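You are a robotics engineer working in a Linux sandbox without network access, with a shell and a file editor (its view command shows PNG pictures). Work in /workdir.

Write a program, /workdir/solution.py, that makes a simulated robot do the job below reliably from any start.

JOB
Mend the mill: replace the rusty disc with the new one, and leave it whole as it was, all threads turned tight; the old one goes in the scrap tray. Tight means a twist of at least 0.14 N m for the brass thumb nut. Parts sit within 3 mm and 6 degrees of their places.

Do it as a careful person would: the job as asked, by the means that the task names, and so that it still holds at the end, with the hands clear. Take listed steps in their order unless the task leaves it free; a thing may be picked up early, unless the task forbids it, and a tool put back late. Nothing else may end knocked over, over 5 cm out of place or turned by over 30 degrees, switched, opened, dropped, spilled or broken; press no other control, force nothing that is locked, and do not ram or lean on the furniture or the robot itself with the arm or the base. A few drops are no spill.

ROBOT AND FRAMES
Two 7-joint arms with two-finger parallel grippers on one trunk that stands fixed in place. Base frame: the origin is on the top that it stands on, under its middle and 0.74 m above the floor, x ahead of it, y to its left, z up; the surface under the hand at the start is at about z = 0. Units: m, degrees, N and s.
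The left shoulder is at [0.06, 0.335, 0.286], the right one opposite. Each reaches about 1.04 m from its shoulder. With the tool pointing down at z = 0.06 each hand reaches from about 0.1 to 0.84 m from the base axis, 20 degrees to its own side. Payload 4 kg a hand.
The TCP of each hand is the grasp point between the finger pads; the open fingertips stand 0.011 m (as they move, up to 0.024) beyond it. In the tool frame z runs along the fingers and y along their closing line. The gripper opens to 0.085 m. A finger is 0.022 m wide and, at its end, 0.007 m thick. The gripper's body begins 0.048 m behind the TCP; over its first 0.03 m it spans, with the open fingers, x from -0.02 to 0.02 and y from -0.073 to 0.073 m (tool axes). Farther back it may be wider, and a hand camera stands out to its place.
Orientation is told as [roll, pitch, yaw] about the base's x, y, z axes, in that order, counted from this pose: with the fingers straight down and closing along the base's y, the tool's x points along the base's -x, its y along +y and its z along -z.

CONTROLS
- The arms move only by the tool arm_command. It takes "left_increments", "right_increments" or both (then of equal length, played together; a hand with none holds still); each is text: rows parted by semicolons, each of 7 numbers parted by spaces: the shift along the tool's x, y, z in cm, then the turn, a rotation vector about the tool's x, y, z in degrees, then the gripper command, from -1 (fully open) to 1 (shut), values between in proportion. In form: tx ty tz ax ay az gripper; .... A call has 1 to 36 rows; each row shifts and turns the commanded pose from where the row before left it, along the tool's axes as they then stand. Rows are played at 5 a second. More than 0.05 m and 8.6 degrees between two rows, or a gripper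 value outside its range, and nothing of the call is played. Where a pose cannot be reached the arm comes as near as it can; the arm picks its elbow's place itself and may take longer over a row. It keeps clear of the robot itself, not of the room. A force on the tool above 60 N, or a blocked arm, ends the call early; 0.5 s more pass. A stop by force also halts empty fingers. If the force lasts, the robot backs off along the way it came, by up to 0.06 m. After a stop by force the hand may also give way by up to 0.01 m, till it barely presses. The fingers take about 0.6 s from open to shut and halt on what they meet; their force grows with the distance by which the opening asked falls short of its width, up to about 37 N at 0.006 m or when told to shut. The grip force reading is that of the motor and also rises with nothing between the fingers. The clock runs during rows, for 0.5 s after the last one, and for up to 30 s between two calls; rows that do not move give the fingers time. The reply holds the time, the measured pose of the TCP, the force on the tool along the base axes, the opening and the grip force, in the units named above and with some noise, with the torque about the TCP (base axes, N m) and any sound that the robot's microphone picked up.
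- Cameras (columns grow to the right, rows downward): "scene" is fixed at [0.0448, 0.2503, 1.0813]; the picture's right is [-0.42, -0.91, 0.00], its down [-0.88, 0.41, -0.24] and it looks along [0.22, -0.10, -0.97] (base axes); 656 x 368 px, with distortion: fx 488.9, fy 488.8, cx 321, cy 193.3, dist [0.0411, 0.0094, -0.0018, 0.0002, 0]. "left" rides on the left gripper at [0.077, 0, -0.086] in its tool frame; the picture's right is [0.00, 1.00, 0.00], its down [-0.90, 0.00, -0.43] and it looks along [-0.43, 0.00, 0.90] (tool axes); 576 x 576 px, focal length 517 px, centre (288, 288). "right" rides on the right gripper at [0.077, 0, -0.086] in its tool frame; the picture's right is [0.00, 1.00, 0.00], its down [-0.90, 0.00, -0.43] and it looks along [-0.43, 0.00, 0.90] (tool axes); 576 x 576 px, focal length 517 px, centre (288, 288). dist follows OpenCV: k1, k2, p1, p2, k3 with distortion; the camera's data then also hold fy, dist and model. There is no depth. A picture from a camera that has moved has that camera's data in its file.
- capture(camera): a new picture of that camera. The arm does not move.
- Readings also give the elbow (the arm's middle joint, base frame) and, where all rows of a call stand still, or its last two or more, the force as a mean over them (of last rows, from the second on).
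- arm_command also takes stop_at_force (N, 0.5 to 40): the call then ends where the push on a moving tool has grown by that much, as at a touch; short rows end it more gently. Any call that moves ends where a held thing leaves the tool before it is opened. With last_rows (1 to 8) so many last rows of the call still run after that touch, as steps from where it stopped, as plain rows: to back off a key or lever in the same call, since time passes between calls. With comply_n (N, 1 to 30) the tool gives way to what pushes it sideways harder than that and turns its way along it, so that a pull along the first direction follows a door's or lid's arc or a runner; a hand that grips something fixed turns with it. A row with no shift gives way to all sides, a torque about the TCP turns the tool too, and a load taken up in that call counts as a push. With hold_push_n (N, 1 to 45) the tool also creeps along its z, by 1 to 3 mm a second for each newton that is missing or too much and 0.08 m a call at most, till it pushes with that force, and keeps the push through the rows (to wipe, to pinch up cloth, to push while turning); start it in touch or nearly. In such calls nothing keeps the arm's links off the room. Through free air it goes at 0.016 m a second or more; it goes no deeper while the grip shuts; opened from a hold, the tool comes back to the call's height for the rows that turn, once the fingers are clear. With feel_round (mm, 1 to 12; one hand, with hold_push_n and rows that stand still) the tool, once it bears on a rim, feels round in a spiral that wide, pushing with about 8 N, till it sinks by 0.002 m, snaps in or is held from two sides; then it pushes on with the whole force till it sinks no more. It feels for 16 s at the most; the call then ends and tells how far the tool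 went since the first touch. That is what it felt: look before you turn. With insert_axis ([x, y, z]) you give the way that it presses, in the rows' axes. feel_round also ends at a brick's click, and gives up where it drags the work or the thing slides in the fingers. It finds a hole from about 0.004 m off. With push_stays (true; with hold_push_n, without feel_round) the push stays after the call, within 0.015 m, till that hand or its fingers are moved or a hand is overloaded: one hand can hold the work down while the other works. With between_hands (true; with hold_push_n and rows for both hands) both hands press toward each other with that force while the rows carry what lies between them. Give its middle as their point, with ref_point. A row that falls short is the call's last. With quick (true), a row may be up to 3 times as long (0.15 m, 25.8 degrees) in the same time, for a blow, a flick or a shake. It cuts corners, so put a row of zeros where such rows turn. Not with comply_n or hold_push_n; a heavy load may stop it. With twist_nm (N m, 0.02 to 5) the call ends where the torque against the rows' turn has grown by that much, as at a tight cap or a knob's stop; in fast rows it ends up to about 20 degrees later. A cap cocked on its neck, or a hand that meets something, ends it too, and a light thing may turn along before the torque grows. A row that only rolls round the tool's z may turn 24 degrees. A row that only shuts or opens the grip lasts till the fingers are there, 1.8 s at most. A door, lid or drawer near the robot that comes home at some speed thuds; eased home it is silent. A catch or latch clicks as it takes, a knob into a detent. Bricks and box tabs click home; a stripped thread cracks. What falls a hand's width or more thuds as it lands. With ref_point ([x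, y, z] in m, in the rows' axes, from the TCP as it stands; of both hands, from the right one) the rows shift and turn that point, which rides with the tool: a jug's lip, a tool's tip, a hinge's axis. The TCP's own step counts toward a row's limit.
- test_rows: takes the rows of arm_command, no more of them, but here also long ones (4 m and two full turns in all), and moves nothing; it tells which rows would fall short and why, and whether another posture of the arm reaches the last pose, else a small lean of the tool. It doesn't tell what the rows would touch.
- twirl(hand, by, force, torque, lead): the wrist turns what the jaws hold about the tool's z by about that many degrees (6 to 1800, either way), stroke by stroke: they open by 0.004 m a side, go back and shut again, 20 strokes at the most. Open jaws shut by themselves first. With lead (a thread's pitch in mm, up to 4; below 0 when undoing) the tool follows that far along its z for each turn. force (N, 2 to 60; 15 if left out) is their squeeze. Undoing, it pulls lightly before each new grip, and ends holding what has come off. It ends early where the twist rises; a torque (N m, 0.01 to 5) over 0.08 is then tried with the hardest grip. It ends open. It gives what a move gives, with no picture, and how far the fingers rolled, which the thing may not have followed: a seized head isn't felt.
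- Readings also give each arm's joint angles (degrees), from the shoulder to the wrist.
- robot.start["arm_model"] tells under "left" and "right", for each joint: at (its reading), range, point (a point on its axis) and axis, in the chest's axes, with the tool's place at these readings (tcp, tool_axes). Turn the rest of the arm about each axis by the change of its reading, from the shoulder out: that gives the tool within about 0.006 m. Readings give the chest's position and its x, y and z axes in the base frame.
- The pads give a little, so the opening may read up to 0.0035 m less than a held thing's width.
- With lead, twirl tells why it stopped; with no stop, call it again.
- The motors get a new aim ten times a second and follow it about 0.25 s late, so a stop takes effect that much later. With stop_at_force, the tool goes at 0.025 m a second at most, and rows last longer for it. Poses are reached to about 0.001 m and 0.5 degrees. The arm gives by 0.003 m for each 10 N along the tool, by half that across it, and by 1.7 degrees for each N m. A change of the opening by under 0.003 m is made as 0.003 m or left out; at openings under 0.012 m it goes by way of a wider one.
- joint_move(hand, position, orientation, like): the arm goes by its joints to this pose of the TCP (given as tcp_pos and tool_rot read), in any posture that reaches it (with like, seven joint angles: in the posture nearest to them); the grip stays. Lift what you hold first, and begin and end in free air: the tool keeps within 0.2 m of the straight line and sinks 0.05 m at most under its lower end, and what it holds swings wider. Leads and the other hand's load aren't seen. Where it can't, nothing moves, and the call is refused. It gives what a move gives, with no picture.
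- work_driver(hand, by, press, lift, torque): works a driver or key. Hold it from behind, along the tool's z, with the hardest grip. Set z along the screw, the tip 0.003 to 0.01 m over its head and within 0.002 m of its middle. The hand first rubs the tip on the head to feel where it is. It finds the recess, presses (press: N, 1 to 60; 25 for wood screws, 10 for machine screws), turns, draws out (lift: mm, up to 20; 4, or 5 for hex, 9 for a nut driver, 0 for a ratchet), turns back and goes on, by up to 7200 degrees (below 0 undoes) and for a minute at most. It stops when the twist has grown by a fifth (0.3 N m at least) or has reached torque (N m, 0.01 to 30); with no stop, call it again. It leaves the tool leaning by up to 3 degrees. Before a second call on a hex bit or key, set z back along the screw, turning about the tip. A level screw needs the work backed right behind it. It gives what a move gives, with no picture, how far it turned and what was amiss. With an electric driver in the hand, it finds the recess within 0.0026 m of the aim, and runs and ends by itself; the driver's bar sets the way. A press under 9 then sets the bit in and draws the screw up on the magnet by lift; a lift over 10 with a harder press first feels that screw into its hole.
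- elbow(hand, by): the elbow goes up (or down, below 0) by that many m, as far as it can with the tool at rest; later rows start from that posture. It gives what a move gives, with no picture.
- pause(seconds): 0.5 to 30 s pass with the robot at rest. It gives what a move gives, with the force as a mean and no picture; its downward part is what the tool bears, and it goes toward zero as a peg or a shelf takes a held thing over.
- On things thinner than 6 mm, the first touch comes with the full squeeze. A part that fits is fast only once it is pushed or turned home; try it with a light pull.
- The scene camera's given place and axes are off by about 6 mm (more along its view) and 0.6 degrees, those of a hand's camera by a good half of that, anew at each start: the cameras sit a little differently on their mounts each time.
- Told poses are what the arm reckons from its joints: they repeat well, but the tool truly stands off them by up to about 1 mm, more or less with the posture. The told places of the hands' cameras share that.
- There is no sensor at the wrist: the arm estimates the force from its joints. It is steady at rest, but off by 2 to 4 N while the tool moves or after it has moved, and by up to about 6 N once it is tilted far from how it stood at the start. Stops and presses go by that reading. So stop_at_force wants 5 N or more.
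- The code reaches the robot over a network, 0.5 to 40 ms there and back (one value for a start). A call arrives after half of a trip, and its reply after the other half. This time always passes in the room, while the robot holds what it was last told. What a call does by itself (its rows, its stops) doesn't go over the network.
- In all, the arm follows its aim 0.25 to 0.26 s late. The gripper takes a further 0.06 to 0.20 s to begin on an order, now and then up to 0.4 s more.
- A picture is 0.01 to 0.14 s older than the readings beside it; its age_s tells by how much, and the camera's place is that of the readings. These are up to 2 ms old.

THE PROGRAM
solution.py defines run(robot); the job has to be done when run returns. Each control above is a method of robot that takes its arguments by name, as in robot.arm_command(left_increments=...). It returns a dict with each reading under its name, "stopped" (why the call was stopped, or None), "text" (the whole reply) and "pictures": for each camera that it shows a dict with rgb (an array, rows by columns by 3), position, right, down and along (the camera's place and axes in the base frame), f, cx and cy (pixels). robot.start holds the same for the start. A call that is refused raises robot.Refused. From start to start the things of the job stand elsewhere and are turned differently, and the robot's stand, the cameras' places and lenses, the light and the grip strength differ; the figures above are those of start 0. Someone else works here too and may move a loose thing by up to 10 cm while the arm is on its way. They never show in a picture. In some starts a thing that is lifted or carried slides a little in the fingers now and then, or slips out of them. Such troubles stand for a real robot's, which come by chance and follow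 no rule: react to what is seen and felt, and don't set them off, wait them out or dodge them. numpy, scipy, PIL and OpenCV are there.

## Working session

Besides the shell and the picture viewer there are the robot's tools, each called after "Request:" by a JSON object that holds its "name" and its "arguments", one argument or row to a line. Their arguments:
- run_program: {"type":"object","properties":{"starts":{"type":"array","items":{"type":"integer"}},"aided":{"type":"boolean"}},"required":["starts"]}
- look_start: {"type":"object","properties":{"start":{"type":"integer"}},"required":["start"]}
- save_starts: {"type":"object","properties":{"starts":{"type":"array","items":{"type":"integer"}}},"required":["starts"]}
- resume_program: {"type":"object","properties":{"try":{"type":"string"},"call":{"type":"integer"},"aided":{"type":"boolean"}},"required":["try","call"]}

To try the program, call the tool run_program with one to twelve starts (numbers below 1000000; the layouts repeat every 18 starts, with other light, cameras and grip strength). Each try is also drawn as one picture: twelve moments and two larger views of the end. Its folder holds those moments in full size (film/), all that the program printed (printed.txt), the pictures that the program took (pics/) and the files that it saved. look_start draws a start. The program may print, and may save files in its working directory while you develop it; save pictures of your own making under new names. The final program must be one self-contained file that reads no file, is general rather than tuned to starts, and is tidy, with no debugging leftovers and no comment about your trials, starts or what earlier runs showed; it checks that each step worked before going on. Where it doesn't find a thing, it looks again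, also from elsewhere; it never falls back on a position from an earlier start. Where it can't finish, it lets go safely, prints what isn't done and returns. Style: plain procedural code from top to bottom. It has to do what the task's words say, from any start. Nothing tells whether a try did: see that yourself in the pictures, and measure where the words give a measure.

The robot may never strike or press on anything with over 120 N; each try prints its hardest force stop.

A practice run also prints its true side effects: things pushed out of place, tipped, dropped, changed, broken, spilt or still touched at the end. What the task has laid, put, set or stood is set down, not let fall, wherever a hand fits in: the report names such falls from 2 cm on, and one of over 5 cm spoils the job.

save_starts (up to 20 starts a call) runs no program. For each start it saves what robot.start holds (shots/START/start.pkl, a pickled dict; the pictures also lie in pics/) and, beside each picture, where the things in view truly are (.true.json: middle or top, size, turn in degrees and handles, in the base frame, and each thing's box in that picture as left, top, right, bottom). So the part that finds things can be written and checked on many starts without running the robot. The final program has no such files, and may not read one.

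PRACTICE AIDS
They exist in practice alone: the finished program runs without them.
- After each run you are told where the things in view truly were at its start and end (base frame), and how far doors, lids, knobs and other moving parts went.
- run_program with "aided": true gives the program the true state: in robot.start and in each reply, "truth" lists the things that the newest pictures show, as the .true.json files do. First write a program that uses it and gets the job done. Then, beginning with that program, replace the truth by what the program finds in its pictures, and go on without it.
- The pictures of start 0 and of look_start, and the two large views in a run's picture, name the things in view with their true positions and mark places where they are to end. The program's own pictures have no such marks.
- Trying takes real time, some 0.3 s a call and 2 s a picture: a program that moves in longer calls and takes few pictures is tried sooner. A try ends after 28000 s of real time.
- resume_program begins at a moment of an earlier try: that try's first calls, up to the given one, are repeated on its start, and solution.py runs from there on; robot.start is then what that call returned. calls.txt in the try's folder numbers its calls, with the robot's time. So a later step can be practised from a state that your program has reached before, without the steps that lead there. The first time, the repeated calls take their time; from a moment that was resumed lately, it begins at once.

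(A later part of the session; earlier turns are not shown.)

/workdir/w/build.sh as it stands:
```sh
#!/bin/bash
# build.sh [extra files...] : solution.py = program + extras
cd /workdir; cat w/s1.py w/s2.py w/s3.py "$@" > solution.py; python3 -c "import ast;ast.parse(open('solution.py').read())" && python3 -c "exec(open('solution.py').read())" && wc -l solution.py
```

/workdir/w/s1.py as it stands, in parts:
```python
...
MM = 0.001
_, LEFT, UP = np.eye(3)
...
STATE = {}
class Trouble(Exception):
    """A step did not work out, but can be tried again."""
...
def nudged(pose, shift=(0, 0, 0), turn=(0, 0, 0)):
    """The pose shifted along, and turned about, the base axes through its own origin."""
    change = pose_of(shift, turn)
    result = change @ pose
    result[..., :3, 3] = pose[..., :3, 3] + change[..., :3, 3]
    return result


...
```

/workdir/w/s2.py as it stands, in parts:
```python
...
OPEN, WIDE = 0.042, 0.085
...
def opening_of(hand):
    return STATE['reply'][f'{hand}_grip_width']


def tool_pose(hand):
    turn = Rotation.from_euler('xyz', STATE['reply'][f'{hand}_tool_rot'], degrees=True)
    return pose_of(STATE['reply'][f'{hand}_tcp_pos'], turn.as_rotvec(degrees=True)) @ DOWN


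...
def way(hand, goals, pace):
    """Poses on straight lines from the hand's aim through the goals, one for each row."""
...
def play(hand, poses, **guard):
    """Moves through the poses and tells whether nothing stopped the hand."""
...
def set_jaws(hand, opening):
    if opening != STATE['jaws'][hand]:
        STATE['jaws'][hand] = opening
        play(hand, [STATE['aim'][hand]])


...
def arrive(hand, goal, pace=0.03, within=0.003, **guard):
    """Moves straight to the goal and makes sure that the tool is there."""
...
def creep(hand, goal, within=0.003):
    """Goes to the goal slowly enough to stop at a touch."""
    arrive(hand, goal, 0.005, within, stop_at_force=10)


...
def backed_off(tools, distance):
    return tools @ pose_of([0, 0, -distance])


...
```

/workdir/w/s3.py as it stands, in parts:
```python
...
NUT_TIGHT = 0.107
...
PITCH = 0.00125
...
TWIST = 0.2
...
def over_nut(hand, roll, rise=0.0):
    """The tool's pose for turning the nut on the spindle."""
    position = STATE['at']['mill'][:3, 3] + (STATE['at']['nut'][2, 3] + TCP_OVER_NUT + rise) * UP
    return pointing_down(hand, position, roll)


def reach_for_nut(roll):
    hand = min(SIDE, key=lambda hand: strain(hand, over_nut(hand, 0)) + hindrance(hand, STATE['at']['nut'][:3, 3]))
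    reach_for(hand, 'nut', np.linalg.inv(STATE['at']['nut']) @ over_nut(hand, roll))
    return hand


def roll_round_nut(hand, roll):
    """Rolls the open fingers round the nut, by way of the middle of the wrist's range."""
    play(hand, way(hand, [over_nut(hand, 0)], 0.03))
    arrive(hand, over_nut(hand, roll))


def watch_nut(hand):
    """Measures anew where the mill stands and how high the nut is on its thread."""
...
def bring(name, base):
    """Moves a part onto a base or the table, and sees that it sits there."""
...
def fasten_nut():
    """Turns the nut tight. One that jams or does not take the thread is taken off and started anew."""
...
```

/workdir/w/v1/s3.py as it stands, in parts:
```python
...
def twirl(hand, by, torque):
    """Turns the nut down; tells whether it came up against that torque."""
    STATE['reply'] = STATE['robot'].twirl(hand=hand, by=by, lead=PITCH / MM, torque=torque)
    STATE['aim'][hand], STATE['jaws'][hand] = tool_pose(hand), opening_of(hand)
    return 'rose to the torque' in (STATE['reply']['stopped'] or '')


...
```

```bash
cd /workdir && cat w/s3.py
```

```text
# ---------------------------------------------------------------- finding things

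# How high a part's origin lies when it sits on a base. The nut's is where its thread begins.
SEATS = {'nut': {'mill': 0.114}, 'crank': {'mill': 0.055, 'rest': 0.015},
         'old disc': {'mill': 0.05, 'tray': 0.004}, 'new disc': {'mill': 0.05}}
NUT_TIGHT = 0.107
FOUND = 0.55


def look(camera):
    """A new view. A part in that hand is measured anew and then masked like the fingers."""
    view = make_view(camera, STATE['robot'].capture(camera=camera)['pictures'][camera])
    name = load_of(camera)
    if name:
        measure_load(view, name)
        blank_out(view, outward(STATE['at'][name], SHAPES[name]['skin']))
    pixels = project(view, TABLE_GRID)
    tint = sample(cv2.blur(view['tint'], (5, 5)), pixels)
    STATE['bare'] |= (abs(tint) < 0.1).all(-1) & (sample(view['free'], pixels) > 0.9)
    return view


def measure_load(view, name):
    """Finds how the part lies in the fingers; it can slide and pivot only in the plane of the pads."""
    tool, held = tool_pose(view['camera']), STATE['load']['held']
    views = [dict(view, told=np.linalg.inv(tool) @ view['told'], maps={})]
    slack = np.array([0.002, 0.0005, 0.002, 1, 4, 3 if name == 'crank' else 0.3])
    fits = [refine(views, name, held, slack, (10, 6, 4, 3, 2))]
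    if fits[0][1] < 0.7:
        jitter = RANDOM.normal(size=(4000, 6)) * slack * [2, 1, 2, 1, 3, 2]
        grip_point = pose_of(HOLDS[name][1] * UP)
        trials = nudged(held @ grip_point, jitter[:, :3], jitter[:, 3:]) @ np.linalg.inv(grip_point)
        pose, quality = search(views, name, trials, slack)
        fits.append((pose, quality - 0.08))
    pose, quality = best_of(fits)
    if quality > 0.4:
        STATE['load']['held'] = pose
    STATE['at'][name] = tool @ STATE['load']['held']


def seat_of(name):
    """What a thing sits on properly, if anything."""
    pose = STATE['at'][name]
    for base, height in SEATS.get(name, {}).items():
        below = height - NUT_TIGHT if name == 'nut' else 0
        if (base in STATE['at'] and apart(pose, STATE['at'][base]) < (0.025 if base == 'tray' else 0.005)
                and -0.003 - below < pose[2, 3] - height < 0.003 and tilt_of(pose) < 7):
            return base
    return 'table' if abs(pose[2, 3]) < 0.003 and tilt_of(pose) < 5 else None


def slack_on(name, seat):
    """How far a thing can be off its expected pose on that seat (m, degrees)."""
    yaw = 5 if name in ('crank', 'rest', 'tray') else 0
    if seat in ('table', 'tray'):
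        return [0.005, 0.005, 0, 0, 0, yaw]
    if seat and name == 'crank':
        return [0.002, 0.002, 0.001, 2, 2, yaw]
    if seat:
        return [0.0003, 0.0003, 0.003 if name == 'nut' else 0.0003, 0, 0, 0]
    return [0.003, 0.003, 0.003, 4, 4, 4]


def remember(name, pose):
    """Notes a thing's pose; what sits on it goes along."""
    for part in [p for p in SEATS if p in STATE['at'] and seat_of(p) == name]:
        STATE['at'][part] = pose @ np.linalg.inv(STATE['at'][name]) @ STATE['at'][part]
    STATE['at'][name] = pose


def track(view, name, least=0.45):
    """Measures a thing where it is expected and tells whether it is there."""
    expected, slack = STATE['at'][name], np.array(slack_on(name, seat_of(name)))
    pose, quality = refine([view], name, expected, slack)
    if quality < 0.7:
        jitter = RANDOM.normal(size=(600, 6)) * slack
        other, better = search([view], name, nudged(expected, jitter[:, :3], jitter[:, 3:]), slack)
        if better > quality + 0.08:
            pose, quality = other, better
    there = quality > least and colour_match(view, name, pose[None])[0] > 0.3
    if there:
        remember(name, pose)
    return there


def expect(view, name, least=0.45):
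    if not track(view, name, least):
        STATE['sure'].discard(name)
        raise Trouble(f'the {name} is not where it was')


def grid_round(middle, reach, step, heights=(0.0,)):
    line = np.arange(-reach, reach, step)
    return np.stack(np.meshgrid(middle[0] + line, middle[1] + line, heights), -1).reshape(-1, 3)


def fallen_poses(views, name, middle, reach):
    """Trial poses, turned any way, that put a part where the views show its colour."""
    colour, anchors = next(iter(SHAPES[name]['colours'].items()))
    step = max(SHAPES[name]['grain'], reach / 70)
    points = grid_round(middle, reach, step, np.arange(0.003, 0.15, step)).reshape(-1, 1, 3)
    shows, sees = np.zeros((2, len(points)))
    for view in views:
        for some in np.array_split(np.arange(len(points)), len(points) // 30000 + 1):
            pixels = project(view, points[some])
            shows[some] += sample(coarse_maps(view, name, 1)[1][colour], pixels)[:, 0]
            sees[some] += sample(view['free'], pixels)[:, 0]
    points = points[shows > np.maximum(0.6 * sees, 0.5 * len(views)), 0]
    if not len(points):
        return np.zeros((0, 4, 4))
    count = 120000
    turns = Rotation.from_quat(RANDOM.normal(size=(count, 4))).as_rotvec(degrees=True)
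    turns[::2, :2] *= 0.2
    poses = pose_of(RANDOM.choice(points, count), turns) @ pose_of(-RANDOM.choice(anchors, count))
    lowest = (poses[:, 2, :3] @ SHAPES[name]['skin'][::7].T).min(1) + poses[:, 2, 3]
    in_mill = np.linalg.norm(poses[:, :2, 3] - STATE['at']['mill'][:2, 3], axis=1) < 0.15
    return poses[(lowest > -0.006) & ((lowest < 0.02) | in_mill)]


def find(views, name, middle, reach):
    """The best fit of a thing near a place: on one of its seats, standing on the table or fallen."""
    spots = grid_round(middle, reach, SHAPES[name]['grain'])
    turned = slack_on(name, 'table')[5] > 0
    trials = {'table': pose_of(spots, np.outer(RANDOM.uniform(0, 360 * turned, len(spots)), UP))}
    for base, height in SEATS.get(name, {}).items():
        if base in STATE['at'] and base != 'tray':
            yaw, sink = (a.ravel() for a in np.meshgrid(np.arange(0, 360 * turned + 1, 3),
                                                        [0, 0.003, 0.007] if name == 'nut' else [0]))
            trials[base] = STATE['at'][base] @ pose_of(np.outer(height - sink, UP), np.outer(yaw, UP))
    fits = []
    for seat, poses in trials.items():
        pose, quality = search(views, name, poses, slack_on(name, seat))
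        # Down in the bowl, which mirrors the rust, little more than half of the old disc's outline shows.
        fits.append((pose, quality / (0.6 if (name, seat) == ('old disc', 'mill') else 1)))
    if name in STATE['handled'] and best_of(fits)[1] < 0.75:
        poses = fallen_poses(views, name, middle, reach)
        if len(poses):
            pose, quality = search(views, name, poses, [0.005, 0.005, 0.005, 12, 12, 12])
            fits.append((pose, quality - 0.06))
    return best_of(fits)


def viewpoint(hand, spot, distance, roll):
    """A pose from which the hand's camera looks down on a spot, leaning only if that is hard to reach."""
    down = pointing_down(hand, spot * [1, 1, 0], roll)
    axis = towards(heading(spot - STATE['shoulder'][hand]) - 90)
    tools = backed_off(nudged(down, turn=np.outer(np.arange(-30, 50, 5), axis)), distance)
    highest = [raised(tool, 0.24) for tool in tools]
    return tools[(strain(hand, tools) + strain(hand, np.array(highest))).argmin()]


def nearest_hand(spot):
    costs = {hand: np.linalg.norm((spot - STATE['shoulder'][hand])[:2]) + hindrance(hand, spot)
             + strain(hand, viewpoint(hand, spot, 0.22, 0)) for hand in SIDE}
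    return STATE['load'].get('hand') or min(costs, key=costs.get)


def look_round(hand, spot, distance):
    """Three views of a spot from different sides."""
    make_room(hand, spot)
    if not load_of(hand):
        set_jaws(hand, WIDE)
    views = []
    for roll in np.copysign(110, posture(hand, STATE['aim'][hand])[-1]) * np.array([1, 0, -1]):
        cross_over(hand, viewpoint(hand, spot, distance, roll))
        views.append(look(hand))
    return views


def overviews():
    """Ever more views of the whole table: the fixed camera's, then those of each hand."""
    yield [look('scene')]
    for x, y in ((0.34, 0.3), (0.34, -0.12), (0.55, -0.1)):
        spot = np.array([x, y, 0])
        yield look_round(nearest_hand(spot), spot, 0.36)


def on_table(pose):
    """Whether there is bare table round this place, as there is round anything real."""
    distance = np.linalg.norm(TABLE_GRID - pose[:3, 3] * [1, 1, 0], axis=-1)
    around = STATE['bare'][(distance > 0.1) & (distance < 0.16)]
    return around.sum() > 200


def glimpse(views, name):
    """Notes about where a thing is, if one of the views shows it."""
    fits = [find([view], name, (0.5, 0.05), 0.6) for view in views]
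    fits = [(pose, quality) for pose, quality in fits if quality > FOUND and on_table(pose)]
    if fits:
        remember(name, best_of(fits)[0])
    return bool(fits)


def examine_mill(hand):
    """Measures the mill's axis by its rim and its yaw by its handle; the first time also the camera."""
    spot = STATE['at']['mill'][:3, 3]
    views = look_round(hand, spot, 0.34)
    if hand not in STATE['calibrated']:
        views += look_round(hand, spot, 0.21)
        if not calibrate(views, pose_of(grid_round(spot, 0.12, 0.006, np.arange(-0.012, 0.013, 0.004)))):
            return False
        STATE['calibrated'].add(hand)
    pose, quality = find(views, 'mill', spot, 0.15)
    if quality < FOUND:
        return False
    trials, slack = nudged(pose, turn=np.outer(np.arange(0, 360, 2), UP)), [0, 0, 0, 0, 0, 5]
    pose, quality = best_of(search([view], 'handle', trials, slack) for view in views)
    if quality > 0.4:
        remember('mill', refine(views, 'handle', pose, slack)[0])
    return quality > 0.4


def ready(hand):
    if hand not in STATE['calibrated'] and not examine_mill(hand):
        raise Trouble(f'the {hand} hand cannot make out the mill')


def examine(name):
    """Looks for a thing from close by, round the place where it was last."""
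    for _ in range(3):
        spot = STATE['at'][name][:3, 3].copy()
        hand = nearest_hand(spot)
        if name == 'mill':
            found = examine_mill(hand)
        else:
            ready(hand)
            pose, quality = find(look_round(hand, spot, 0.16 + min(spot[2], 0.07)), name, spot, 0.15)
            found = quality > 0.4
            if found:
                remember(name, pose)
        if not found or apart(STATE['at'][name], pose_of(spot)) < 0.04:
            break
    return found


def locate(name):
    """Makes sure where a thing is: where it was last, else wherever it shows."""
    if name not in {'table', *STATE['sure']}:
        if not examine(name) and not any(glimpse(views, name) and examine(name) for views in overviews()):
            raise Stuck(f'the {name} was not found')
        STATE['sure'].add(name)


def find_crank():
    """Measures which way the crank points on the mill. The nut and the old disc are on its axis."""
    locate('mill')
    mill = STATE['at']['mill']
    trials = mill @ pose_of(SEATS['crank']['mill'] * UP, np.outer(np.arange(0, 360, 2), UP))
    views = look_round(nearest_hand(mill[:3, 3]), mill[:3, 3], 0.21)
    crank, quality = search(views, 'crank', trials, slack_on('crank', 'mill'))
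    if quality < 0.4:
        raise Trouble('the crank was not found on the mill')
    STATE['crank yaw'] = wrapped(heading(crank[:3, 0]) - heading(mill[:3, 0]))
    STATE['at'].update({'crank': crank, 'nut': nudged(mill, NUT_TIGHT * UP),
                        'old disc': nudged(mill, SEATS['old disc']['mill'] * UP)})
    STATE['sure'].update(['nut', 'crank', 'old disc'])


def survey():
    """Finds everything that the job needs before anything is touched."""
    wanted = ['mill', 'new disc', 'tray', 'rest']
    for views in overviews():
        wanted = [name for name in wanted if name not in STATE['at'] and not glimpse(views, name)]
        if not wanted:
            return find_crank()
    raise Trouble(f'the {wanted[0]} was not found')


# ---------------------------------------------------------------- handling parts

PITCH = 0.00125
HALF_STROKE = 122
TCP_OVER_NUT = 0.029
TWIST = 0.2


def reach_for(hand, name, grip):
    """Brings the open fingers round a part, looking at it on the way and once they are there."""
    ready(hand)
    make_room(hand, STATE['at'][name][:3, 3])
    cross_over(hand, backed_off(STATE['at'][name] @ grip, 0.08))
    set_jaws(hand, OPEN)
    creep(hand, backed_off(STATE['at'][name] @ grip, 0.08))
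    view, seat = look(hand), seat_of(name)
    if seat in ('mill', 'rest'):
        expect(view, seat)
    if seat != 'mill' or 'disc' not in name:
        expect(view, name, 0.25)
        creep(hand, STATE['at'][name] @ grip, 0.0015)
        expect(look(hand), name, 0.25)
    creep(hand, STATE['at'][name] @ grip, 0.0015)


def take_hold(hand, name):
    STATE['handled'].add(name)
    set_jaws(hand, HOLDS[name][0] - 0.01)
    if abs(opening_of(hand) - HOLDS[name][0] + 0.001) > 0.004:
        raise Trouble(f'the fingers did not get a proper hold of the {name}')
    STATE['load'] = {'hand': hand, 'name': name, 'held': np.linalg.inv(tool_pose(hand)) @ STATE['at'][name]}


def let_go(hand):
    STATE['load'] = {}
    set_jaws(hand, OPEN)


def over_nut(hand, roll, rise=0.0):
    """The tool's pose for turning the nut on the spindle."""
    position = STATE['at']['mill'][:3, 3] + (STATE['at']['nut'][2, 3] + TCP_OVER_NUT + rise) * UP
    return pointing_down(hand, position, roll)


def reach_for_nut(roll):
    hand = min(SIDE, key=lambda hand: strain(hand, over_nut(hand, 0)) + hindrance(hand, STATE['at']['nut'][:3, 3]))
    reach_for(hand, 'nut', np.linalg.inv(STATE['at']['nut']) @ over_nut(hand, roll))
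    return hand


def roll_round_nut(hand, roll):
    """Rolls the open fingers round the nut, by way of the middle of the wrist's range."""
    play(hand, way(hand, [over_nut(hand, 0)], 0.03))
    arrive(hand, over_nut(hand, roll))


def watch_nut(hand):
    """Measures anew where the mill stands and how high the nut is on its thread."""
    view = look(hand)
    expect(view, 'mill')
    STATE['at']['nut'] = nudged(STATE['at']['mill'], STATE['at']['nut'][2, 3] * UP)
    expect(view, 'nut', 0.25)
    return STATE['at']['nut'][2, 3]


def unscrew():
    """Turns the nut off the spindle, stroke by stroke. Returns the hand that then holds it."""
    hand = reach_for_nut(-HALF_STROKE)
    for stroke in range(16):
        height = watch_nut(hand)
        arrive(hand, over_nut(hand, -HALF_STROKE), within=0.0015)
        rise = PITCH * 2 * HALF_STROKE / 360
        near_end = height + rise > SEATS['nut']['mill'] - 0.002 or stroke > 8
        middle, turned = over_nut(hand, 0, rise / 2), over_nut(hand, HALF_STROKE - 50, rise)
        pulled, lifted = (over_nut(hand, HALF_STROKE, rise + pull) for pull in (0.0018, 0.009))
        back = over_nut(hand, HALF_STROKE, rise)
        pressed = [over_nut(hand, turn - HALF_STROKE, -0.003) for turn in (0, 30)]
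        take_hold(hand, 'nut')
        # Pressing down keeps the mill from turning along while the nut is broken loose.
        stops = (pressed if stroke == 0 else []) + [middle] + ([turned, pulled] if near_end else []) + [back]
        if not play(hand, way(hand, stops, 0.001)):
            raise Trouble('the nut does not turn')
        if near_end and move(hand, lifted, 0.001, stop_at_force=6) and track(look(hand), 'mill'):
            return hand
        move(hand, back, 0.002)
        let_go(hand)
        STATE['at']['nut'] = nudged(STATE['at']['mill'], min(height + rise, SEATS['nut']['mill']) * UP)
        roll_round_nut(hand, -HALF_STROKE)
    raise Trouble('the nut does not come off')


def pick_up(name, base):
    """Takes a part in a grip that suits where it goes next. Returns that base, or a stop on the way."""
    if name == 'nut' and seat_of('nut') == 'mill':
        unscrew()
        return base
    hand, grip, stop = plan_move(name, base)
    reach_for(hand, name, grip)
    take_hold(hand, name)
    return stop


def set_down(base):
    """Sets the part in the hand down on a base, lets go of it and backs off."""
    hand, name = STATE['load']['hand'], STATE['load']['name']
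    top = 0.0 if base == 'table' else SHAPES[base]['skin'][:, 2].max()

    def best_place():
        grip = np.linalg.inv(STATE['load']['held'])
        poses, costs = easiest(hand, *places(name, base), grip[None], obstacles(without=name))
        if costs[0] >= NO_GO:
            raise Trouble(f'the {name} cannot be set on the {base} in this grip')
        return poses[0]

    def tool_for(pose):
        return pose @ np.linalg.inv(STATE['load']['held'])

    cross_over(hand, STATE['aim'][hand])
    look(hand)
    place = best_place()
    make_room(hand, place[:3, 3])
    cross_over(hand, tool_for(place))
    for attempt in range(5):
        view = look(hand)
        if base in ('mill', 'rest'):
            before = STATE['at'][base]
            expect(view, base)
            place = STATE['at'][base] @ np.linalg.inv(before) @ place
        aside = towards(120 * attempt) * (0.0012 if attempt > 1 else 0)
        entry = nudged(place, aside + (max(top - place[2, 3], 0) + 0.005) * UP)
        creep(hand, tool_for(entry), 0.0009)
        move(hand, tool_for(nudged(place, aside - 0.004 * UP)), 0.003, stop_at_force=6)
        if STATE['at'][name][2, 3] - place[2, 3] < 0.0022:
            break
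        cross_over(hand, tool_for(place))
    else:
        raise Trouble(f'the {name} does not go onto the {base}')
    let_go(hand)
    STATE['at'][name] = place
    creep(hand, backed_off(STATE['aim'][hand], 0.08))
    view = look(hand)
    if base != 'table':
        expect(view, base)
    if not track(view, name):
        STATE['sure'].discard(name)


def recover(name, trouble):
    """After a mishap: distrusts what may have moved, and backs an empty hand off."""
    print(f'Trying again: {trouble}.')
    hand = STATE['working']
    if hand and not load_of(hand):
        STATE['sure'] -= {name, 'mill'}
        set_jaws(hand, OPEN)
        if STATE['aim'][hand][2, 3] < 0.17:
            move(hand, backed_off(STATE['aim'][hand], 0.06), 0.005, stop_at_force=10)


def insist(name, step, *details):
    """Does a step on the named thing, and does it anew after a mishap. Returns what the step returns."""
    for _ in range(4):
        try:
            return step(*details)
        except Trouble as trouble:
            recover(name, trouble)
    raise Stuck(f'there is too much trouble with the {name}')


def in_place(name, base):
    """Whether a part sits on the base; on the mill, the crank also has to point as it did."""
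    if (name, base) == ('crank', 'mill'):
        yaw = heading(STATE['at'][name][:3, 0]) - heading(STATE['at'][base][:3, 0])
        return seat_of(name) == base and abs(wrapped(yaw - STATE['crank yaw'])) < 3
    return seat_of(name) == base


def bring(name, base):
    """Moves a part onto a base or the table, and sees that it sits there."""
    if (name, base) == ('crank', 'mill'):
        # Only a look from all sides tells whether the mill has been turned meanwhile.
        STATE['sure'].discard('mill')
    failures = 0
    for _ in range(10):
        try:
            locate('mill')
            if STATE['load']:
                failures += 1
                stop = refuge(name, base) if failures > 1 else base
            else:
                failures = 0
                locate(base)
                locate(name)
                if in_place(name, base):
                    return
                stop = pick_up(name, base)
            locate(stop)
            set_down(stop)
        except Trouble as trouble:
            recover(name, trouble)
    raise Stuck(f'the {name} could not be put on the {base}')


def tighten():
    """Runs the nut down its thread; tells whether it has come up against the twist twice at its seat."""
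    bring('nut', 'mill')
    hand, stops = reach_for_nut(60), 0
    for _ in range(10):
        reply = STATE['robot'].twirl(hand=hand, by=30 if stops else 360, lead=PITCH / MM, torque=TWIST)
        STATE['reply'], stops = reply, stops + 1 if 'rose to the torque' in (reply['stopped'] or '') else 0
        STATE['aim'][hand], STATE['jaws'][hand] = tool_pose(hand), opening_of(hand)
        set_jaws(hand, OPEN)
        height = watch_nut(hand)
        if stops == 2:
            break
        roll_round_nut(hand, 60)
    creep(hand, backed_off(STATE['aim'][hand], 0.08))
    return stops == 2 and height < NUT_TIGHT + 0.0015


def fasten_nut():
    """Turns the nut tight. One that jams or does not take the thread is taken off and started anew."""
    for _ in range(3):
        if insist('nut', tighten):
            return
        bring('nut', 'table')
    raise Stuck('the nut does not get tight')


def withdraw():
    """Lowers what is still held until it rests, lets go of it and takes the hand clear."""
    hand = STATE['working']
    if load_of(hand):
        move(hand, nudged(STATE['aim'][hand], -STATE['aim'][hand][2, 3] * UP), 0.005, stop_at_force=6)
    let_go(hand)
    park(hand, [pose[:3, 3] for pose in STATE['at'].values()])


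# ---------------------------------------------------------------- the job

def begin(robot):
    start = robot.start
    STATE.update({'robot': robot, 'reply': start, 'at': {}, 'sure': set(), 'load': {}, 'working': None,
                  'calibrated': set(), 'handled': set(), 'missed': {hand: [] for hand in SIDE},
                  'table tint': {}, 'bare': np.zeros(TABLE_GRID.shape[:2], bool),
                  'mount': {camera: np.eye(4) for camera in ('scene', *SIDE)}})
    STATE['aim'] = {hand: tool_pose(hand) for hand in SIDE}
    STATE['jaws'] = {hand: min(opening_of(hand), WIDE) for hand in SIDE}
    STATE['shoulder'] = {hand: np.add(start['chest position'], start['arm_model'][hand]['point'][1])
                         for hand in SIDE}


def run(robot):
    begin(robot)
    moves = [('nut', 'table'), ('crank', 'rest'), ('old disc', 'tray'),
             ('new disc', 'mill'), ('crank', 'mill'), ('nut', 'mill')]
    try:
        insist('mill', survey)
        while moves:
            bring(*moves[0])
            moves.pop(0)
        fasten_nut()
        print('The mill is mended.')
    except (Stuck, robot.Refused) as reason:
        undone = [f'{name} to the {base}' for name, base in moves] + ['nut turned tight']
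        print(f'Stopped: {reason}. Not done: {", ".join(undone)}.')
    if STATE['at'] and STATE['working']:
        try:
            insist('mill', withdraw)
        except (Stuck, robot.Refused):
            print(f'The {STATE["working"]} hand could not be taken clear.')
```

```bash
cd /workdir && cat w/dbg.py w/show.py w/pic.py; cat w/j3.py; ls runs | tail -20
```

```text
# ======================= practice logging (not part of the solution)
import time as _time, traceback as _tb
_T = {}; _NAMES = {'food mill bowl': 'mill', 'new disc': 'new disc', 'mill crank': 'crank', 'brass thumb nut': 'nut', 'rusty disc': 'old disc', 'scrap tray': 'tray', 'crank rest': 'rest'}
_D = {'depth': 0, 'n': 0, 'robot': None}
def _f(p):
    if isinstance(p, np.ndarray) and p.shape == (4, 4): return '(%.1f %.1f %.1f y%.1f t%.1f)' % (*(p[:3, 3] * 1000), heading(p[:3, 0]), tilt_of(p))
    if isinstance(p, np.ndarray): return str(np.round(p, 3)) if p.size < 7 else 'arr%s' % (p.shape,)
    if isinstance(p, dict): return 'view'
    if isinstance(p, (list, tuple)): return '[' + ' '.join(_f(q) for q in p[:7]) + ']'
    if isinstance(p, (float, np.floating)): return '%.3g' % p
    return str(p)
def _log(*a): print('%6.1f' % STATE.get('reply', {}).get('t', 0), '  ' * _D['depth'] + ' '.join(str(x) for x in a), flush=True)
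def _tr(name):
    t = _T.get(name)
    return '' if not t else 'TRUE c(%.0f %.0f %.0f) y%s t%s z%s' % (*(np.array(t['centre']) * 1000), t['yaw'], t['tilt'], t['foot_top_z'])
def _wrap(fn, enter=False, after=None):
    g = globals()[fn]
    def w(*a, **k):
        if enter: _log('>', fn, _f(a), k or '')
        _D['depth'] += enter; t0 = _time.process_time()
        try: r = g(*a, **k)
        finally: _D['depth'] -= enter
        dt = _time.process_time() - t0
        if not enter or r is not None: _log('<' if enter else '-', fn, '' if enter else _f(a), '=', _f(r), after(*a) if after else '', '%.1fs' % dt if dt > 1.5 else '')
        return r
    globals()[fn] = w
class _Robot:
    def __init__(s, r): s.r = r; s.start = r.start; s.Refused = r.Refused
    def __getattr__(s, n):
        def call(**k):
            if n == 'arm_command' and 'hook' in _D: _D['hook'](s.r, k)
            try: r = getattr(s.r, n)(**k); _D['n'] += 1
            except s.Refused as e: _log('REFUSED', n, str(e)[:200], _f([np.array(v) for v in k.values() if isinstance(v, list)])); raise
            for t in r.get('truth', []):
                if 'centre' in t and t['name'] in _NAMES: _T[_NAMES[t['name']]] = t
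            if n == 'capture': _log('[%d] picture' % _D['n'], k['camera'])
            elif n == 'test_rows':
                if 'every row' not in r['text']: _log('[%d] test_rows' % _D['n'], r['text'][:300].replace('\n', ' | '))
            else:
                h = k.get('hand') or [x for x in SIDE if x + '_increments' in k][0]
                ex = [l[:110] for l in r['text'].split('\n') if not l.startswith(('left_', 'right_', 'chest', 't:')) and 'joints allow' not in l and not (l.startswith(('hardest', 'stops so')) and l in _D.setdefault('said', set()) or _D.setdefault('said', set()).add(l)) and not l.startswith('truth')]
                print('%6.1f' % r['t'], '  ' * _D['depth'] + '[%d]' % _D['n'], n[:5], h[0], len(k.get(h + '_increments', '').split(';')), {a: b for a, b in k.items() if 'incr' not in a and a not in ('hand', 'position', 'orientation', 'like')} or '', np.round(np.array(r[h + '_tcp_pos']) * 1000, 1).tolist(), r[h + '_tool_rot'], 'F', r[h + '_contact_force'], 'w', r[h + '_grip_width'], 'q', [int(q) for q in r[h + '_joint angles']], 'e', [int(1000 * q) for q in r[h + '_elbow']], ex or '', flush=True)
            return r
        return call
for _n in ('survey', 'bring', 'locate', 'examine', 'examine_mill', 'pick_up', 'unscrew', 'reach_for', 'set_down', 'tighten', 'withdraw', 'find_crank', 'plan_move', 'park', 'recover', 'glimpse'): _wrap(_n, True)
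_wrap('find', after=lambda v, n, *a: _tr(n))
_wrap('calibrate', after=lambda v, m: '%s %s' % (np.round(STATE['mount'][v[0]['camera']][:3, 3] * 1000, 2), np.round(Rotation.from_matrix(STATE['mount'][v[0]['camera']][:3, :3]).as_rotvec(degrees=True), 2)))
_refine, _search = refine, search
def refine(v, n, *a):
    r = _refine(v, n, *a); _D['q'] = _D.get('q', []) + ['%.2f' % r[1]]; return r
def search(v, n, *a):
    q = _D.get('q', []); r = _search(v, n, *a); _D['q'] = q + ['s%.2f' % r[1]]
    if n == 'handle': _log('handle', _f(r), _tr('mill'))
    return r
def _qs(): return 'q ' + ' '.join(_D.get('q', []))
for _n, _a in (('track', lambda v, n, *a: _f(STATE['at'][n]) + ' ' + _qs() + ' ' + _tr(n)), ('measure_load', lambda v, n: _f(STATE['at'][n]) + ' held' + _f(STATE['load']['held']) + ' ' + _qs() + ' ' + _tr(n))):
    def _mk(g):
        def w(*a):
            _D['q'] = []; return g(*a)
        return w
    globals()[_n] = _mk(globals()[_n]); _wrap(_n, after=_a)
_run = run
def run(robot):
    try: _run(_Robot(robot))
    except Exception: print(_tb.format_exc())
import sys,re
f=sys.argv[1]; a=float(sys.argv[2]) if len(sys.argv)>2 else 0; b=float(sys.argv[3]) if len(sys.argv)>3 else 1e9
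mode=sys.argv[4] if len(sys.argv)>4 else 'a'
t=0
for l in open(f'/workdir/runs/{f}/printed.txt'):
    m=re.match(r'\s*([\d.]+) ',l)
    if m: t=float(m.group(1))
    if not a<=t<=b: continue
    if 'picture' in l or ' handle ' in l: continue
    if mode=='s' and re.search(r'\[\d+\] (arm_c|elbow|joint)',l) and not re.search(r"\['",l): continue
    if mode=='s' and ('> locate' in l or 'elbow' in l or '> examine' in l or '< examine' in l or 'glimpse' in l): continue
    l=re.sub(r' +',' ',l).replace(', ',' ').replace("{'stop_at_force': ",'{f').replace('out of reach approached as far as the arm can','OOR').replace('arm_c ','')
    print(l.rstrip()[:230])
import sys,re,glob
# pic.py RUN t : file of the picture taken at time t
def pic(run,t):
    fs=sorted(f for f in glob.glob(f'/workdir/runs/{run}/pics/*.png') if not f.split('/')[-1].startswith('000'))
    ts=[float(l.split()[0]) for l in open(f'/workdir/runs/{run}/printed.txt') if re.search(r'\] picture',l)]
    assert len(fs)==len(ts),(len(fs),len(ts))
    return [f for f,x in zip(fs,ts) if abs(x-t)<0.06]
if __name__=='__main__' and len(sys.argv)>2 and 'pic.py' in sys.argv[0]:
    for t in sys.argv[2:]: print(*pic(sys.argv[1],float(t)))

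def run(robot):
    begin(robot); h='left'
    def tr(tag):
        r=robot.capture(camera='left'); y={t['name']:t['yaw'] for t in r['truth'] if 'yaw' in t}
        print(tag,'mill',y['food mill bowl'],'rel',wrapped(y['brass thumb nut']-y['food mill bowl']),'F',STATE['reply']['left_contact_force'],'T',STATE['reply']['left_torque'][2],'yaw',STATE['reply']['left_tool_rot'][2],[l[:50] for l in STATE['reply']['text'].split('\n') if l.startswith(('stopped','sound','heard'))])
    def tw(by,tq):
        STATE['reply']=robot.twirl(hand=h,by=by,torque=tq,lead=1.25*np.sign(by)); STATE['aim'][h],STATE['jaws'][h]=tool_pose(h),opening_of(h); tr('twirl %s %s'%(by,tq))
    for twist in (0.1,0.2,0.25):
        tw(-50,0.4); tw(90,0.05); set_jaws(h,0.02); tr('grip')
        p=STATE['aim'][h]; move(h,nudged(p,[0,0,-0.003])); tr('press')
        play(h,[nudged(p,[0,0,-0.003],[0,0,-a]) for a in np.arange(1,37)],twist_nm=twist); tr('twist_nm %s'%twist)
        set_jaws(h,OPEN); move(h,p); tr('open')
    tw(-50,0.4); tw(90,0.05); set_jaws(h,0.02)
    p=STATE['aim'][h]
    for a in (0,4,8,12,16,20,25,30,40,50,60,75):
        play(h,[*way(h,[nudged(p,[0,0,-0.003],[0,0,-a])],0.03)]); tr('turn %d'%a)
013_start9
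014_start0
015_start0
016_start0
017_start0
018_start0
018_start1
018_start4
019_start0
019_start1
019_start4
020_start0
021_start4
022_start0
022_start11
022_start3
022_start7
023_start3
024_start3
025_start3
```

```bash
cd /workdir && for r in 023 024 025; do echo == $r; cut -c1-200 runs/${r}_start3/printed.txt | head -70; done; python3 w/show.py 022_start3 730 2000 a | tail -70
```

```text
== 023
start [('food mill', -84.0), ('mill cran', -85.0), ('brass thu', -180.0)]
20 0.14 ['fingers rolled: 1.0', 'strokes: 2', 'stopped: the twist at the wrist rose to the torque asked for'] [('food mill', -84.0), ('mill cran', -85.0), ('brass thu', -179.0)]
20 0.16 ['fingers rolled: 0.0', 'strokes: 2', 'stopped: the twist at the wrist rose to the torque asked for'] [('food mill', -84.0), ('mill cran', -85.0), ('brass thu', -178.0)]
-20 0.1 ['fingers rolled: 0.0', 'strokes: 2', 'stopped: the twist at the wrist rose to the torque asked for'] [('food mill', -84.0), ('mill cran', -85.0), ('brass thu', -177.0)]
-20 0.12 ['fingers rolled: 0.0', 'strokes: 2', 'stopped: the twist at the wrist rose to the torque asked for'] [('food mill', -84.0), ('mill cran', -85.0), ('brass thu', -175.0)]
-20 0.14 ['fingers rolled: 0.0', 'strokes: 2', 'stopped: the twist at the wrist rose to the torque asked for'] [('food mill', -84.0), ('mill cran', -85.0), ('brass thu', -169.0)]
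-20 0.16 ['fingers rolled: -20.0', 'strokes: 2'] [('food mill', -84.0), ('mill cran', -84.0), ('brass thu', -145.0)]
-20 0.18 ['fingers rolled: -20.0', 'strokes: 1'] [('food mill', -84.0), ('mill cran', -84.0), ('brass thu', -124.0)]
-20 0.2 ['fingers rolled: -20.0', 'strokes: 1'] [('food mill', -84.0), ('mill cran', -84.0), ('brass thu', -105.0)]
== 024
start [('food mill', -84.0), ('mill cran', -85.0), ('brass thu', -180.0)] [{'yaw': -180.0, 'tilt': 0, 'foot_top_z': [0.107, 0.125]}]
-60 0.4 ['fingers rolled: -60.0', 'strokes: 1'] [('food mill', -84.0), ('mill cran', -85.0), ('brass thu', -131.0)] 
90 0.04 ['fingers rolled: 18.0', 'strokes: 2', 'stopped: the twist at the wrist rose to the torque asked for'] [('food mill', -84.0), ('mill cran', -85.0), ('brass thu', -156.0)] 
40 0.07 ['fingers rolled: 2.0', 'strokes: 2', 'stopped: the twist at the wrist rose to the torque asked for'] [('food mill', -84.0), ('mill cran', -85.0), ('brass thu', -161.0)] 
40 0.1 ['fingers rolled: 2.0', 'strokes: 2', 'stopped: the twist at the wrist rose to the torque asked for'] [('food mill', -84.0), ('mill cran', -84.0), ('brass thu', -166.0)] 
40 0.12 ['fingers rolled: 1.0', 'strokes: 2', 'stopped: the twist at the wrist rose to the torque asked for'] [('food mill', -84.0), ('mill cran', -84.0), ('brass thu', -168.0)] 
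40 0.14 ['fingers rolled: 2.0', 'strokes: 2', 'stopped: the twist at the wrist rose to the torque asked for'] [('food mill', -84.0), ('mill cran', -84.0), ('brass thu', -170.0)] 
40 0.16 ['fingers rolled: 2.0', 'strokes: 2', 'stopped: the twist at the wrist rose to the torque asked for'] [('food mill', -84.0), ('mill cran', -84.0), ('brass thu', -173.0)] 
40 0.18 ['fingers rolled: 1.0', 'strokes: 2', 'stopped: the twist at the wrist rose to the torque asked for'] [('food mill', -84.0), ('mill cran', -84.0), ('brass thu', -177.0)] 
40 0.2 ['fingers rolled: 1.0', 'strokes: 2', 'stopped: the twist at the wrist rose to the torque asked for'] [('food mill', -84.0), ('mill cran', -84.0), ('brass thu', -179.0)] 
40 0.22 ['fingers rolled: 1.0', 'strokes: 2', 'stopped: the twist at the wrist rose to the torque asked for'] [('food mill', -86.0), ('mill cran', -86.0), ('brass thu', 179.0)] 
40 0.25 ['fingers rolled: 2.0', 'strokes: 2', 'stopped: the twist at the wrist rose to the torque asked for'] [('food mill', -90.0), ('mill cran', -90.0), ('brass thu', 174.0)] 
40 0.28 ['fingers rolled: 2.0', 'strokes: 2', 'stopped: the twist at the wrist rose to the torque asked for'] [('food mill', -95.0), ('mill cran', -94.0), ('brass thu', 169.0)] 
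40 0.32 ['fingers rolled: 1.0', 'strokes: 2', 'stopped: the twist at the wrist rose to the torque asked for'] [('food mill', -103.0), ('mill cran', -102.0), ('brass thu', 161.0)] 
-20 0.16 ['fingers rolled: 0.0', 'strokes: 2', 'stopped: the twist at the wrist rose to the torque asked for'] [('food mill', -103.0), ('mill cran', -102.0), ('brass thu', 163.0)] 
-20 0.2 ['fingers rolled: -1.0', 'strokes: 2', 'stopped: the twist at the wrist rose to the torque asked for'] [('food mill', -103.0), ('mill cran', -102.0), ('brass thu', 165.0)] 
-20 0.24 ['fingers rolled: -20.0', 'strokes: 1'] [('food mill', -103.0), ('mill cran', -102.0), ('brass thu', -176.0)] 
== 025
twirl -50 0.4 mill -84.0 rel -57.0 F [-0.8, 0.9, 0.6] T -0.1 yaw -96.5 []
twirl 90 0.05 mill -84.0 rel -74.0 F [-0.4, 1.7, 1.5] T -0.19 yaw -112.2 ['stopped: the twist at the wrist rose to the torque']
grip mill -84.0 rel -74.0 F [-0.5, 1.7, 1.6] T -0.19 yaw -112.2 []
press mill -84.0 rel -74.0 F [-2.1, 2.6, 8.9] T -0.19 yaw -112.2 []
twist_nm 0.1 mill -84.0 rel -74.0 F [-0.6, 1.8, 2.1] T -0.21 yaw -112.7 ['stopped in row 2 (left hand): the torque grew by t']
open mill -84.0 rel -74.0 F [-0.9, 1.4, 1.8] T -0.12 yaw -112.2 []
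twirl -50 0.4 mill -84.0 rel -24.0 F [0.9, 1.1, 0.3] T -0.14 yaw -62.0 []
twirl 90 0.05 mill -84.0 rel -74.0 F [-0.8, 1.6, -0.2] T -0.23 yaw -71.4 ['stopped: the twist at the wrist rose to the torque']
grip mill -84.0 rel -74.0 F [-0.7, 1.7, -0.1] T -0.24 yaw -71.4 []
press mill -84.0 rel -74.0 F [-2.3, 2.5, 7.3] T -0.23 yaw -71.4 []
twist_nm 0.2 mill -84.0 rel -77.0 F [-1.1, 2.5, 0.7] T -0.18 yaw -73.9 ['stopped in row 4 (left hand): the torque grew by t']
open mill -84.0 rel -77.0 F [-1.2, 2.5, 0.6] T -0.09 yaw -71.3 []
twirl -50 0.4 mill -84.0 rel -27.0 F [-0.9, 2.2, 1.5] T -0.23 yaw -21.4 []
twirl 90 0.05 mill -84.0 rel -83.0 F [-1.8, 0.0, 1.0] T -0.12 yaw -33.8 ['stopped: the twist at the wrist rose to the torque']
grip mill -84.0 rel -83.0 F [-1.8, 0.0, 1.1] T -0.11 yaw -33.8 []
press mill -84.0 rel -83.0 F [-3.5, 1.0, 8.8] T -0.12 yaw -33.8 []
twist_nm 0.25 mill -84.0 rel -90.0 F [-1.5, -0.2, 1.9] T -0.05 yaw -40.6 ['stopped in row 8 (left hand): the torque grew by t']
open mill -84.0 rel -89.0 F [-0.7, 2.0, 1.6] T -0.1 yaw -34.0 []
twirl -50 0.4 mill -85.0 rel -38.0 F [-0.8, 0.8, 0.3] T -0.14 yaw 16.2 []
twirl 90 0.05 mill -85.0 rel -55.0 F [-0.6, 1.6, 1.3] T -0.18 yaw -2.1 ['stopped: the twist at the wrist rose to the torque']
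turn 0 mill -85.0 rel -55.0 F [-2.3, 2.3, 9.6] T -0.22 yaw -2.2 []
turn 4 mill -85.0 rel -58.0 F [-2.5, 2.3, 9.8] T -0.12 yaw -5.7 []
turn 8 mill -85.0 rel -63.0 F [-2.3, 2.1, 9.7] T -0.12 yaw -9.8 []
turn 12 mill -85.0 rel -66.0 F [-3.2, 2.8, 9.0] T -0.11 yaw -13.9 []
turn 16 mill -85.0 rel -70.0 F [-3.6, 2.9, 9.1] T -0.14 yaw -17.6 []
turn 20 mill -85.0 rel -74.0 F [-2.4, 2.2, 8.9] T -0.17 yaw -21.5 []
turn 25 mill -85.0 rel -78.0 F [-3.4, 3.3, 9.1] T -0.06 yaw -26.5 []
turn 30 mill -85.0 rel -83.0 F [-2.7, 2.0, 9.4] T 0.05 yaw -31.7 []
turn 40 mill -85.0 rel -92.0 F [-1.5, 1.1, 6.5] T 0.1 yaw -41.4 []
turn 50 mill -85.0 rel -97.0 F [0.7, 0.2, 5.5] T 0.24 yaw -51.0 []
turn 60 mill -85.0 rel -97.0 F [-0.4, 1.3, 5.4] T 0.14 yaw -61.6 []
turn 75 mill -85.0 rel -97.0 F [-0.3, 0.6, 4.5] T 0.14 yaw -76.5 []
 732.6 [284] twirl l 1 {'by': 360 'lead': 1.25 'torque': 0.2} [358.7 178.5 138.3] [0.1 -0.1 33.0] F [-0.5 1.5 0.9] w 0.0448 q [-15 30 -58 119 35 49 83] e [257 395 652] ['fingers rolled: 360.0' 'strokes: 3']
 733.8 [285] l 1 [358.7 178.5 138.2] [0.1 -0.1 33.0] F [-0.4 1.5 1.0] w 0.042 q [-15 30 -58 119 35 49 83] e [257 395 652]
 733.8 - track [view mill 0.45] = True (358.6 178.2 0.0 y-83.5 t0.0) q 0.98 TRUE c(357 224 59) y-83.0 t0 z[0.0 0.118]
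 733.8 - track [view nut 0.25] = True (358.5 178.2 109.3 y-83.5 t0.0) q 0.55 s0.66 TRUE c(358 178 118) y179.0 t0 z[0.109 0.127]
 737.8 [287] l 15 [359.0 178.6 137.8] [0.4 -0.1 153.2] F [-1.4 0.4 0.6] w 0.042 q [6 20 -25 120 12 41 -12] e [202 320 681]
 740.1 [288] l 9 [358.4 179.0 137.8] [0.2 0.0 -147.1] F [-0.8 1.8 0.8] w 0.042 q [19 18 -9 121 4 40 -64] e [186 292 685]
 763.3 [289] twirl l 1 {'by': 360 'lead': 1.25 'torque': 0.2} [358.7 178.5 136.6] [0.2 0.1 32.6] F [-0.5 0.9 0.6] w 0.0448 q [-15 30 -58 119 35 49 83] e [260 395 650] ['fingers rolled: 360.0' 'strokes: 3']
 764.5 [290] l 1 [358.7 178.5 136.6] [0.2 0.2 32.6] F [-0.4 0.9 0.6] w 0.042 q [-15 30 -58 119 35 49 83] e [260 395 650]
 764.5 - track [view mill 0.45] = True (358.5 178.2 0.0 y-83.5 t0.0) q 1.00 TRUE c(357 224 59) y-83.0 t0 z[0.0 0.118]
 764.5 - track [view nut 0.25] = True (358.1 178.1 108.2 y-83.5 t0.0) q 0.49 s0.64 TRUE c(358 178 117) y178.0 t0 z[0.108 0.126]
 768.5 [292] l 15 [358.7 177.9 137.4] [0.2 0.3 153.2] F [-0.1 2.1 1.0] w 0.042 q [7 20 -24 120 12 41 -12] e [202 318 682]
 770.8 [293] l 9 [358.0 177.9 137.4] [0.2 -0.1 -146.9] F [-0.4 0.1 1.1] w 0.042 q [19 18 -9 121 4 40 -64] e [186 290 685]
 801.8 [294] twirl l 1 {'by': 360 'lead': 1.25 'torque': 0.2} [358.5 178.4 135.9] [0.5 0.1 101.3] F [0.0 0.4 1.1] w 0.0452 q [-4 23 -40 120 21 43 29] e [225 349 672] ['fingers rolled: 327.0' 'strokes: 4' 'stopped: the twist at the
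 803.0 [295] l 1 [358.5 178.4 135.9] [0.5 0.1 101.3] F [0.0 0.5 1.1] w 0.0424 q [-4 23 -40 120 21 43 29] e [225 349 672]
 803.0 - track [view mill 0.45] = True (358.6 178.3 0.0 y-83.5 t0.0) q 0.86 TRUE c(358 224 59) y-84.0 t0 z[0.0 0.118]
 803.0 - track [view nut 0.25] = True (358.4 179.1 106.0 y-83.5 t0.0) q 0.67 s0.86 TRUE c(358 178 116) y178.0 t0 z[0.107 0.125]
 805.4 [297] l 7 [359.0 178.3 135.0] [-0.2 -0.1 153.3] F [-0.4 2.3 -0.2] w 0.0424 q [6 20 -25 120 13 41 -14] e [206 318 679]
 807.7 [298] l 9 [359.1 178.4 134.7] [-0.1 0.0 -146.5] F [-0.3 0.6 -0.2] w 0.0424 q [19 18 -9 121 4 40 -65] e [189 290 684]
 819.1 [299] twirl l 1 {'by': 30 'lead': 1.25 'torque': 0.2} [359.2 178.9 134.8] [-0.1 0.0 -146.9] F [-0.1 0.4 0.4] w 0.0448 q [19 18 -9 121 4 40 -64] e [189 290 684] ['fingers rolled: 0.0' 'strokes: 2' 'stopped: the twist at the 
 820.3 [300] l 1 [359.2 178.9 134.8] [-0.1 0.0 -146.9] F [0.0 0.5 0.4] w 0.042 q [19 18 -9 121 4 40 -64] e [189 290 684]
 820.3 - track [view mill 0.45] = True (358.4 178.0 0.0 y-83.5 t0.0) q 1.00 TRUE c(358 224 59) y-84.0 t0 z[0.0 0.118]
 820.3 - track [view nut 0.25] = True (358.3 178.1 106.7 y-83.5 t0.0) q 0.73 TRUE c(358 178 116) y-180.0 t0 z[0.107 0.125]
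 824.5 [302] l 18 {f10} [358.7 179.0 214.7] [-0.1 0.0 -146.9] F [-1.0 0.3 -0.8] w 0.042 q [18 10 -10 113 2 56 -62] e [134 311 699]
 824.5 < tighten = True 3.7s
The mill is mended.
 824.5 > withdraw []
 824.5 > park [left [[0.358 0.178 0. ] [0.358 0.178 0.05 ] [ 0.311 -0.181 0. ] [0.32 0.495 0. ] [0.359 0.179 0.055] [0.358 0.178 0.107] [ 0.31 -0.181 0.004]]]
 828.4 [303] joint l 1 [364.6 327.9 380.0] [0.1 0.1 -179.8] F [-0.1 0.9 -0.1] w 0.042 q [0 -1 0 94 0 86 0] e [50 335 706]
```

```bash
cd /workdir && python3 - <<'EOF'
import re
s=open('w/s3.py').read()
s=s.replace("""        return [0.005, 0.005, 0, 0, 0, yaw]
""","""        return [0.005, 0.005, 0.001 if name == 'mill' else 0, 0, 0, yaw]
""")
s=s.replace('''    """Notes a thing's pose; what sits on it goes along."""
''','''    """Notes a thing's pose; what sits on it goes along. Heights count from the foot of the mill."""
    if name == 'mill':
        pose = nudged(pose, -pose[2, 3] * UP)
''')
a=s.index('def tighten():'); b=s.index('def fasten_nut():')
s=s[:a]+'''def snug_up(hand, roll):
    """Gives the seated nut a last turn in the hardest grip, pressing down so that the mill stays put."""
    set_jaws(hand, 0.0)
    play(hand, way(hand, [over_nut(hand, roll - turn, -0.003) for turn in (0, 10, 20)], 0.001))
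    set_jaws(hand, OPEN)
    arrive(hand, over_nut(hand, roll))


def tighten():
    """Runs the nut down its thread; tells whether it ends at its seat and withstands the twist there."""
    bring('nut', 'mill')
    hand, resists = reach_for_nut(60), False
    for _ in range(12):
        reply = STATE['robot'].twirl(hand=hand, by=30 if resists else 360, lead=PITCH / MM, torque=TWIST)
        STATE['reply'] = reply
        STATE['aim'][hand], STATE['jaws'][hand] = tool_pose(hand), opening_of(hand)
        resisted, resists = resists, 'rose to the torque' in (reply['stopped'] or '')
        fast = resisted and resists and abs(reply['fingers rolled']) < 8
        set_jaws(hand, OPEN)
        seated = watch_nut(hand) < NUT_TIGHT + 0.0015
        if fast:
            break
        roll_round_nut(hand, 60)
        if resists and seated:
            snug_up(hand, 60)
    creep(hand, backed_off(STATE['aim'][hand], 0.08))
    return fast and seated


'''+s[b:]
s=s.replace('TWIST = 0.2\n','TWIST = 0.16\n')
open('w/s3.py','w').write(s)
EOF
cat > w/j4.py <<'EOF'

def run(robot):
    r=robot.twirl(hand='left',by=30,torque=0.16,lead=1.25)
    print([k for k in r if not k.startswith(('left_','right_'))], r.get('fingers rolled'), type(r.get('fingers rolled')))
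EOF
w/build.sh w/j4.py
```

```text
1351 solution.py
```

Request:
{"name": "resume_program", "arguments": {
  "try": "022_start3",
  "call": 299,
  "aided": true
}}

```text
start 3: the program ran to its end; ended at 831 s after 1 calls; force stops 0; side effects: none; picture: runs/026_start3/film.png
truly, at the start (base frame, m): food mill bowl middle [0.358, 0.226, 0.059], turned -82.0 degrees; new disc middle [0.152, 0.019, 0.025], turned -60.0 degrees; mill crank middle [0.361, 0.168, 0.098], turned -82.0 degrees; brass thumb nut middle [0.359, 0.181, 0.116], turned -82.0 degrees; rusty disc middle [0.359, 0.181, 0.075], turned -82.0 degrees; scrap tray top [0.31, -0.18, 0.004], turned -90.0 degrees; leaflet middle [0.603, 0.297, 0.133], turned -93.0 degrees; crank rest middle [0.32, 0.495, 0.03], turned -90.0 degrees; scrap tray middle [0.31, -0.18, 0.011], turned -90.0 degrees
truly, at the end (base frame, m): food mill bowl middle [0.358, 0.224, 0.059], turned -84.0 degrees; new disc middle [0.358, 0.179, 0.075], turned -69.0 degrees; mill crank middle [0.359, 0.165, 0.098], turned -85.0 degrees; brass thumb nut middle [0.358, 0.178, 0.116], turned -176.0 degrees; rusty disc middle [0.31, -0.18, 0.029], turned -128.0 degrees; scrap tray top [0.31, -0.18, 0.004], turned -90.0 degrees; leaflet middle [0.603, 0.297, 0.133], turned -93.0 degrees; crank rest middle [0.32, 0.495, 0.03], turned -90.0 degrees; scrap tray middle [0.31, -0.18, 0.011], turned -90.0 degrees
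['stopped', 'text', 't', 'chest position', 'chest axes', 'fingers rolled', 'strokes', 'truth', 'pictures'] 1.0 <class 'float'>
```

```bash
cd /workdir && python3 - <<'EOF'
s=open('w/s3.py').read()
a=s.index('def snug_up(hand, roll):'); b=s.index('def fasten_nut():')
s=s[:a]+'''def run_down(hand):
    """Turns the nut down its thread; tells whether it has come to its seat and withstands the twist there."""
    resists = False
    for _ in range(12):
        reply = STATE['robot'].twirl(hand=hand, by=30 if resists else 360, lead=PITCH / MM, torque=TWIST)
        STATE['reply'] = reply
        STATE['aim'][hand], STATE['jaws'][hand] = tool_pose(hand), opening_of(hand)
        resisted, resists = resists, 'rose to the torque' in (reply['stopped'] or '')
        set_jaws(hand, OPEN)
        height = watch_nut(hand)
        roll_round_nut(hand, 60)
        if resisted and resists and abs(reply['fingers rolled']) < 8:
            return height < NUT_TIGHT + 0.0015
    return False


def tighten():
    """Screws the nut on and tells whether it has become tight."""
    bring('nut', 'mill')
    hand = reach_for_nut(60)
    tight = run_down(hand)
    if tight:
        # A last turn in the hardest grip, pressing down so that the mill stays put.
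        set_jaws(hand, 0.0)
        if not play(hand, way(hand, [over_nut(hand, roll, -0.003) for roll in (60, 50, 40, 40)], 0.001)):
            raise Trouble('the last turn of the nut was cut short')
        set_jaws(hand, OPEN)
        watch_nut(hand)
    creep(hand, backed_off(STATE['aim'][hand], 0.08))
    return tight


'''+s[b:]
open('w/s3.py','w').write(s)
EOF
w/build.sh w/dbg.py
```

```text
1417 solution.py
```

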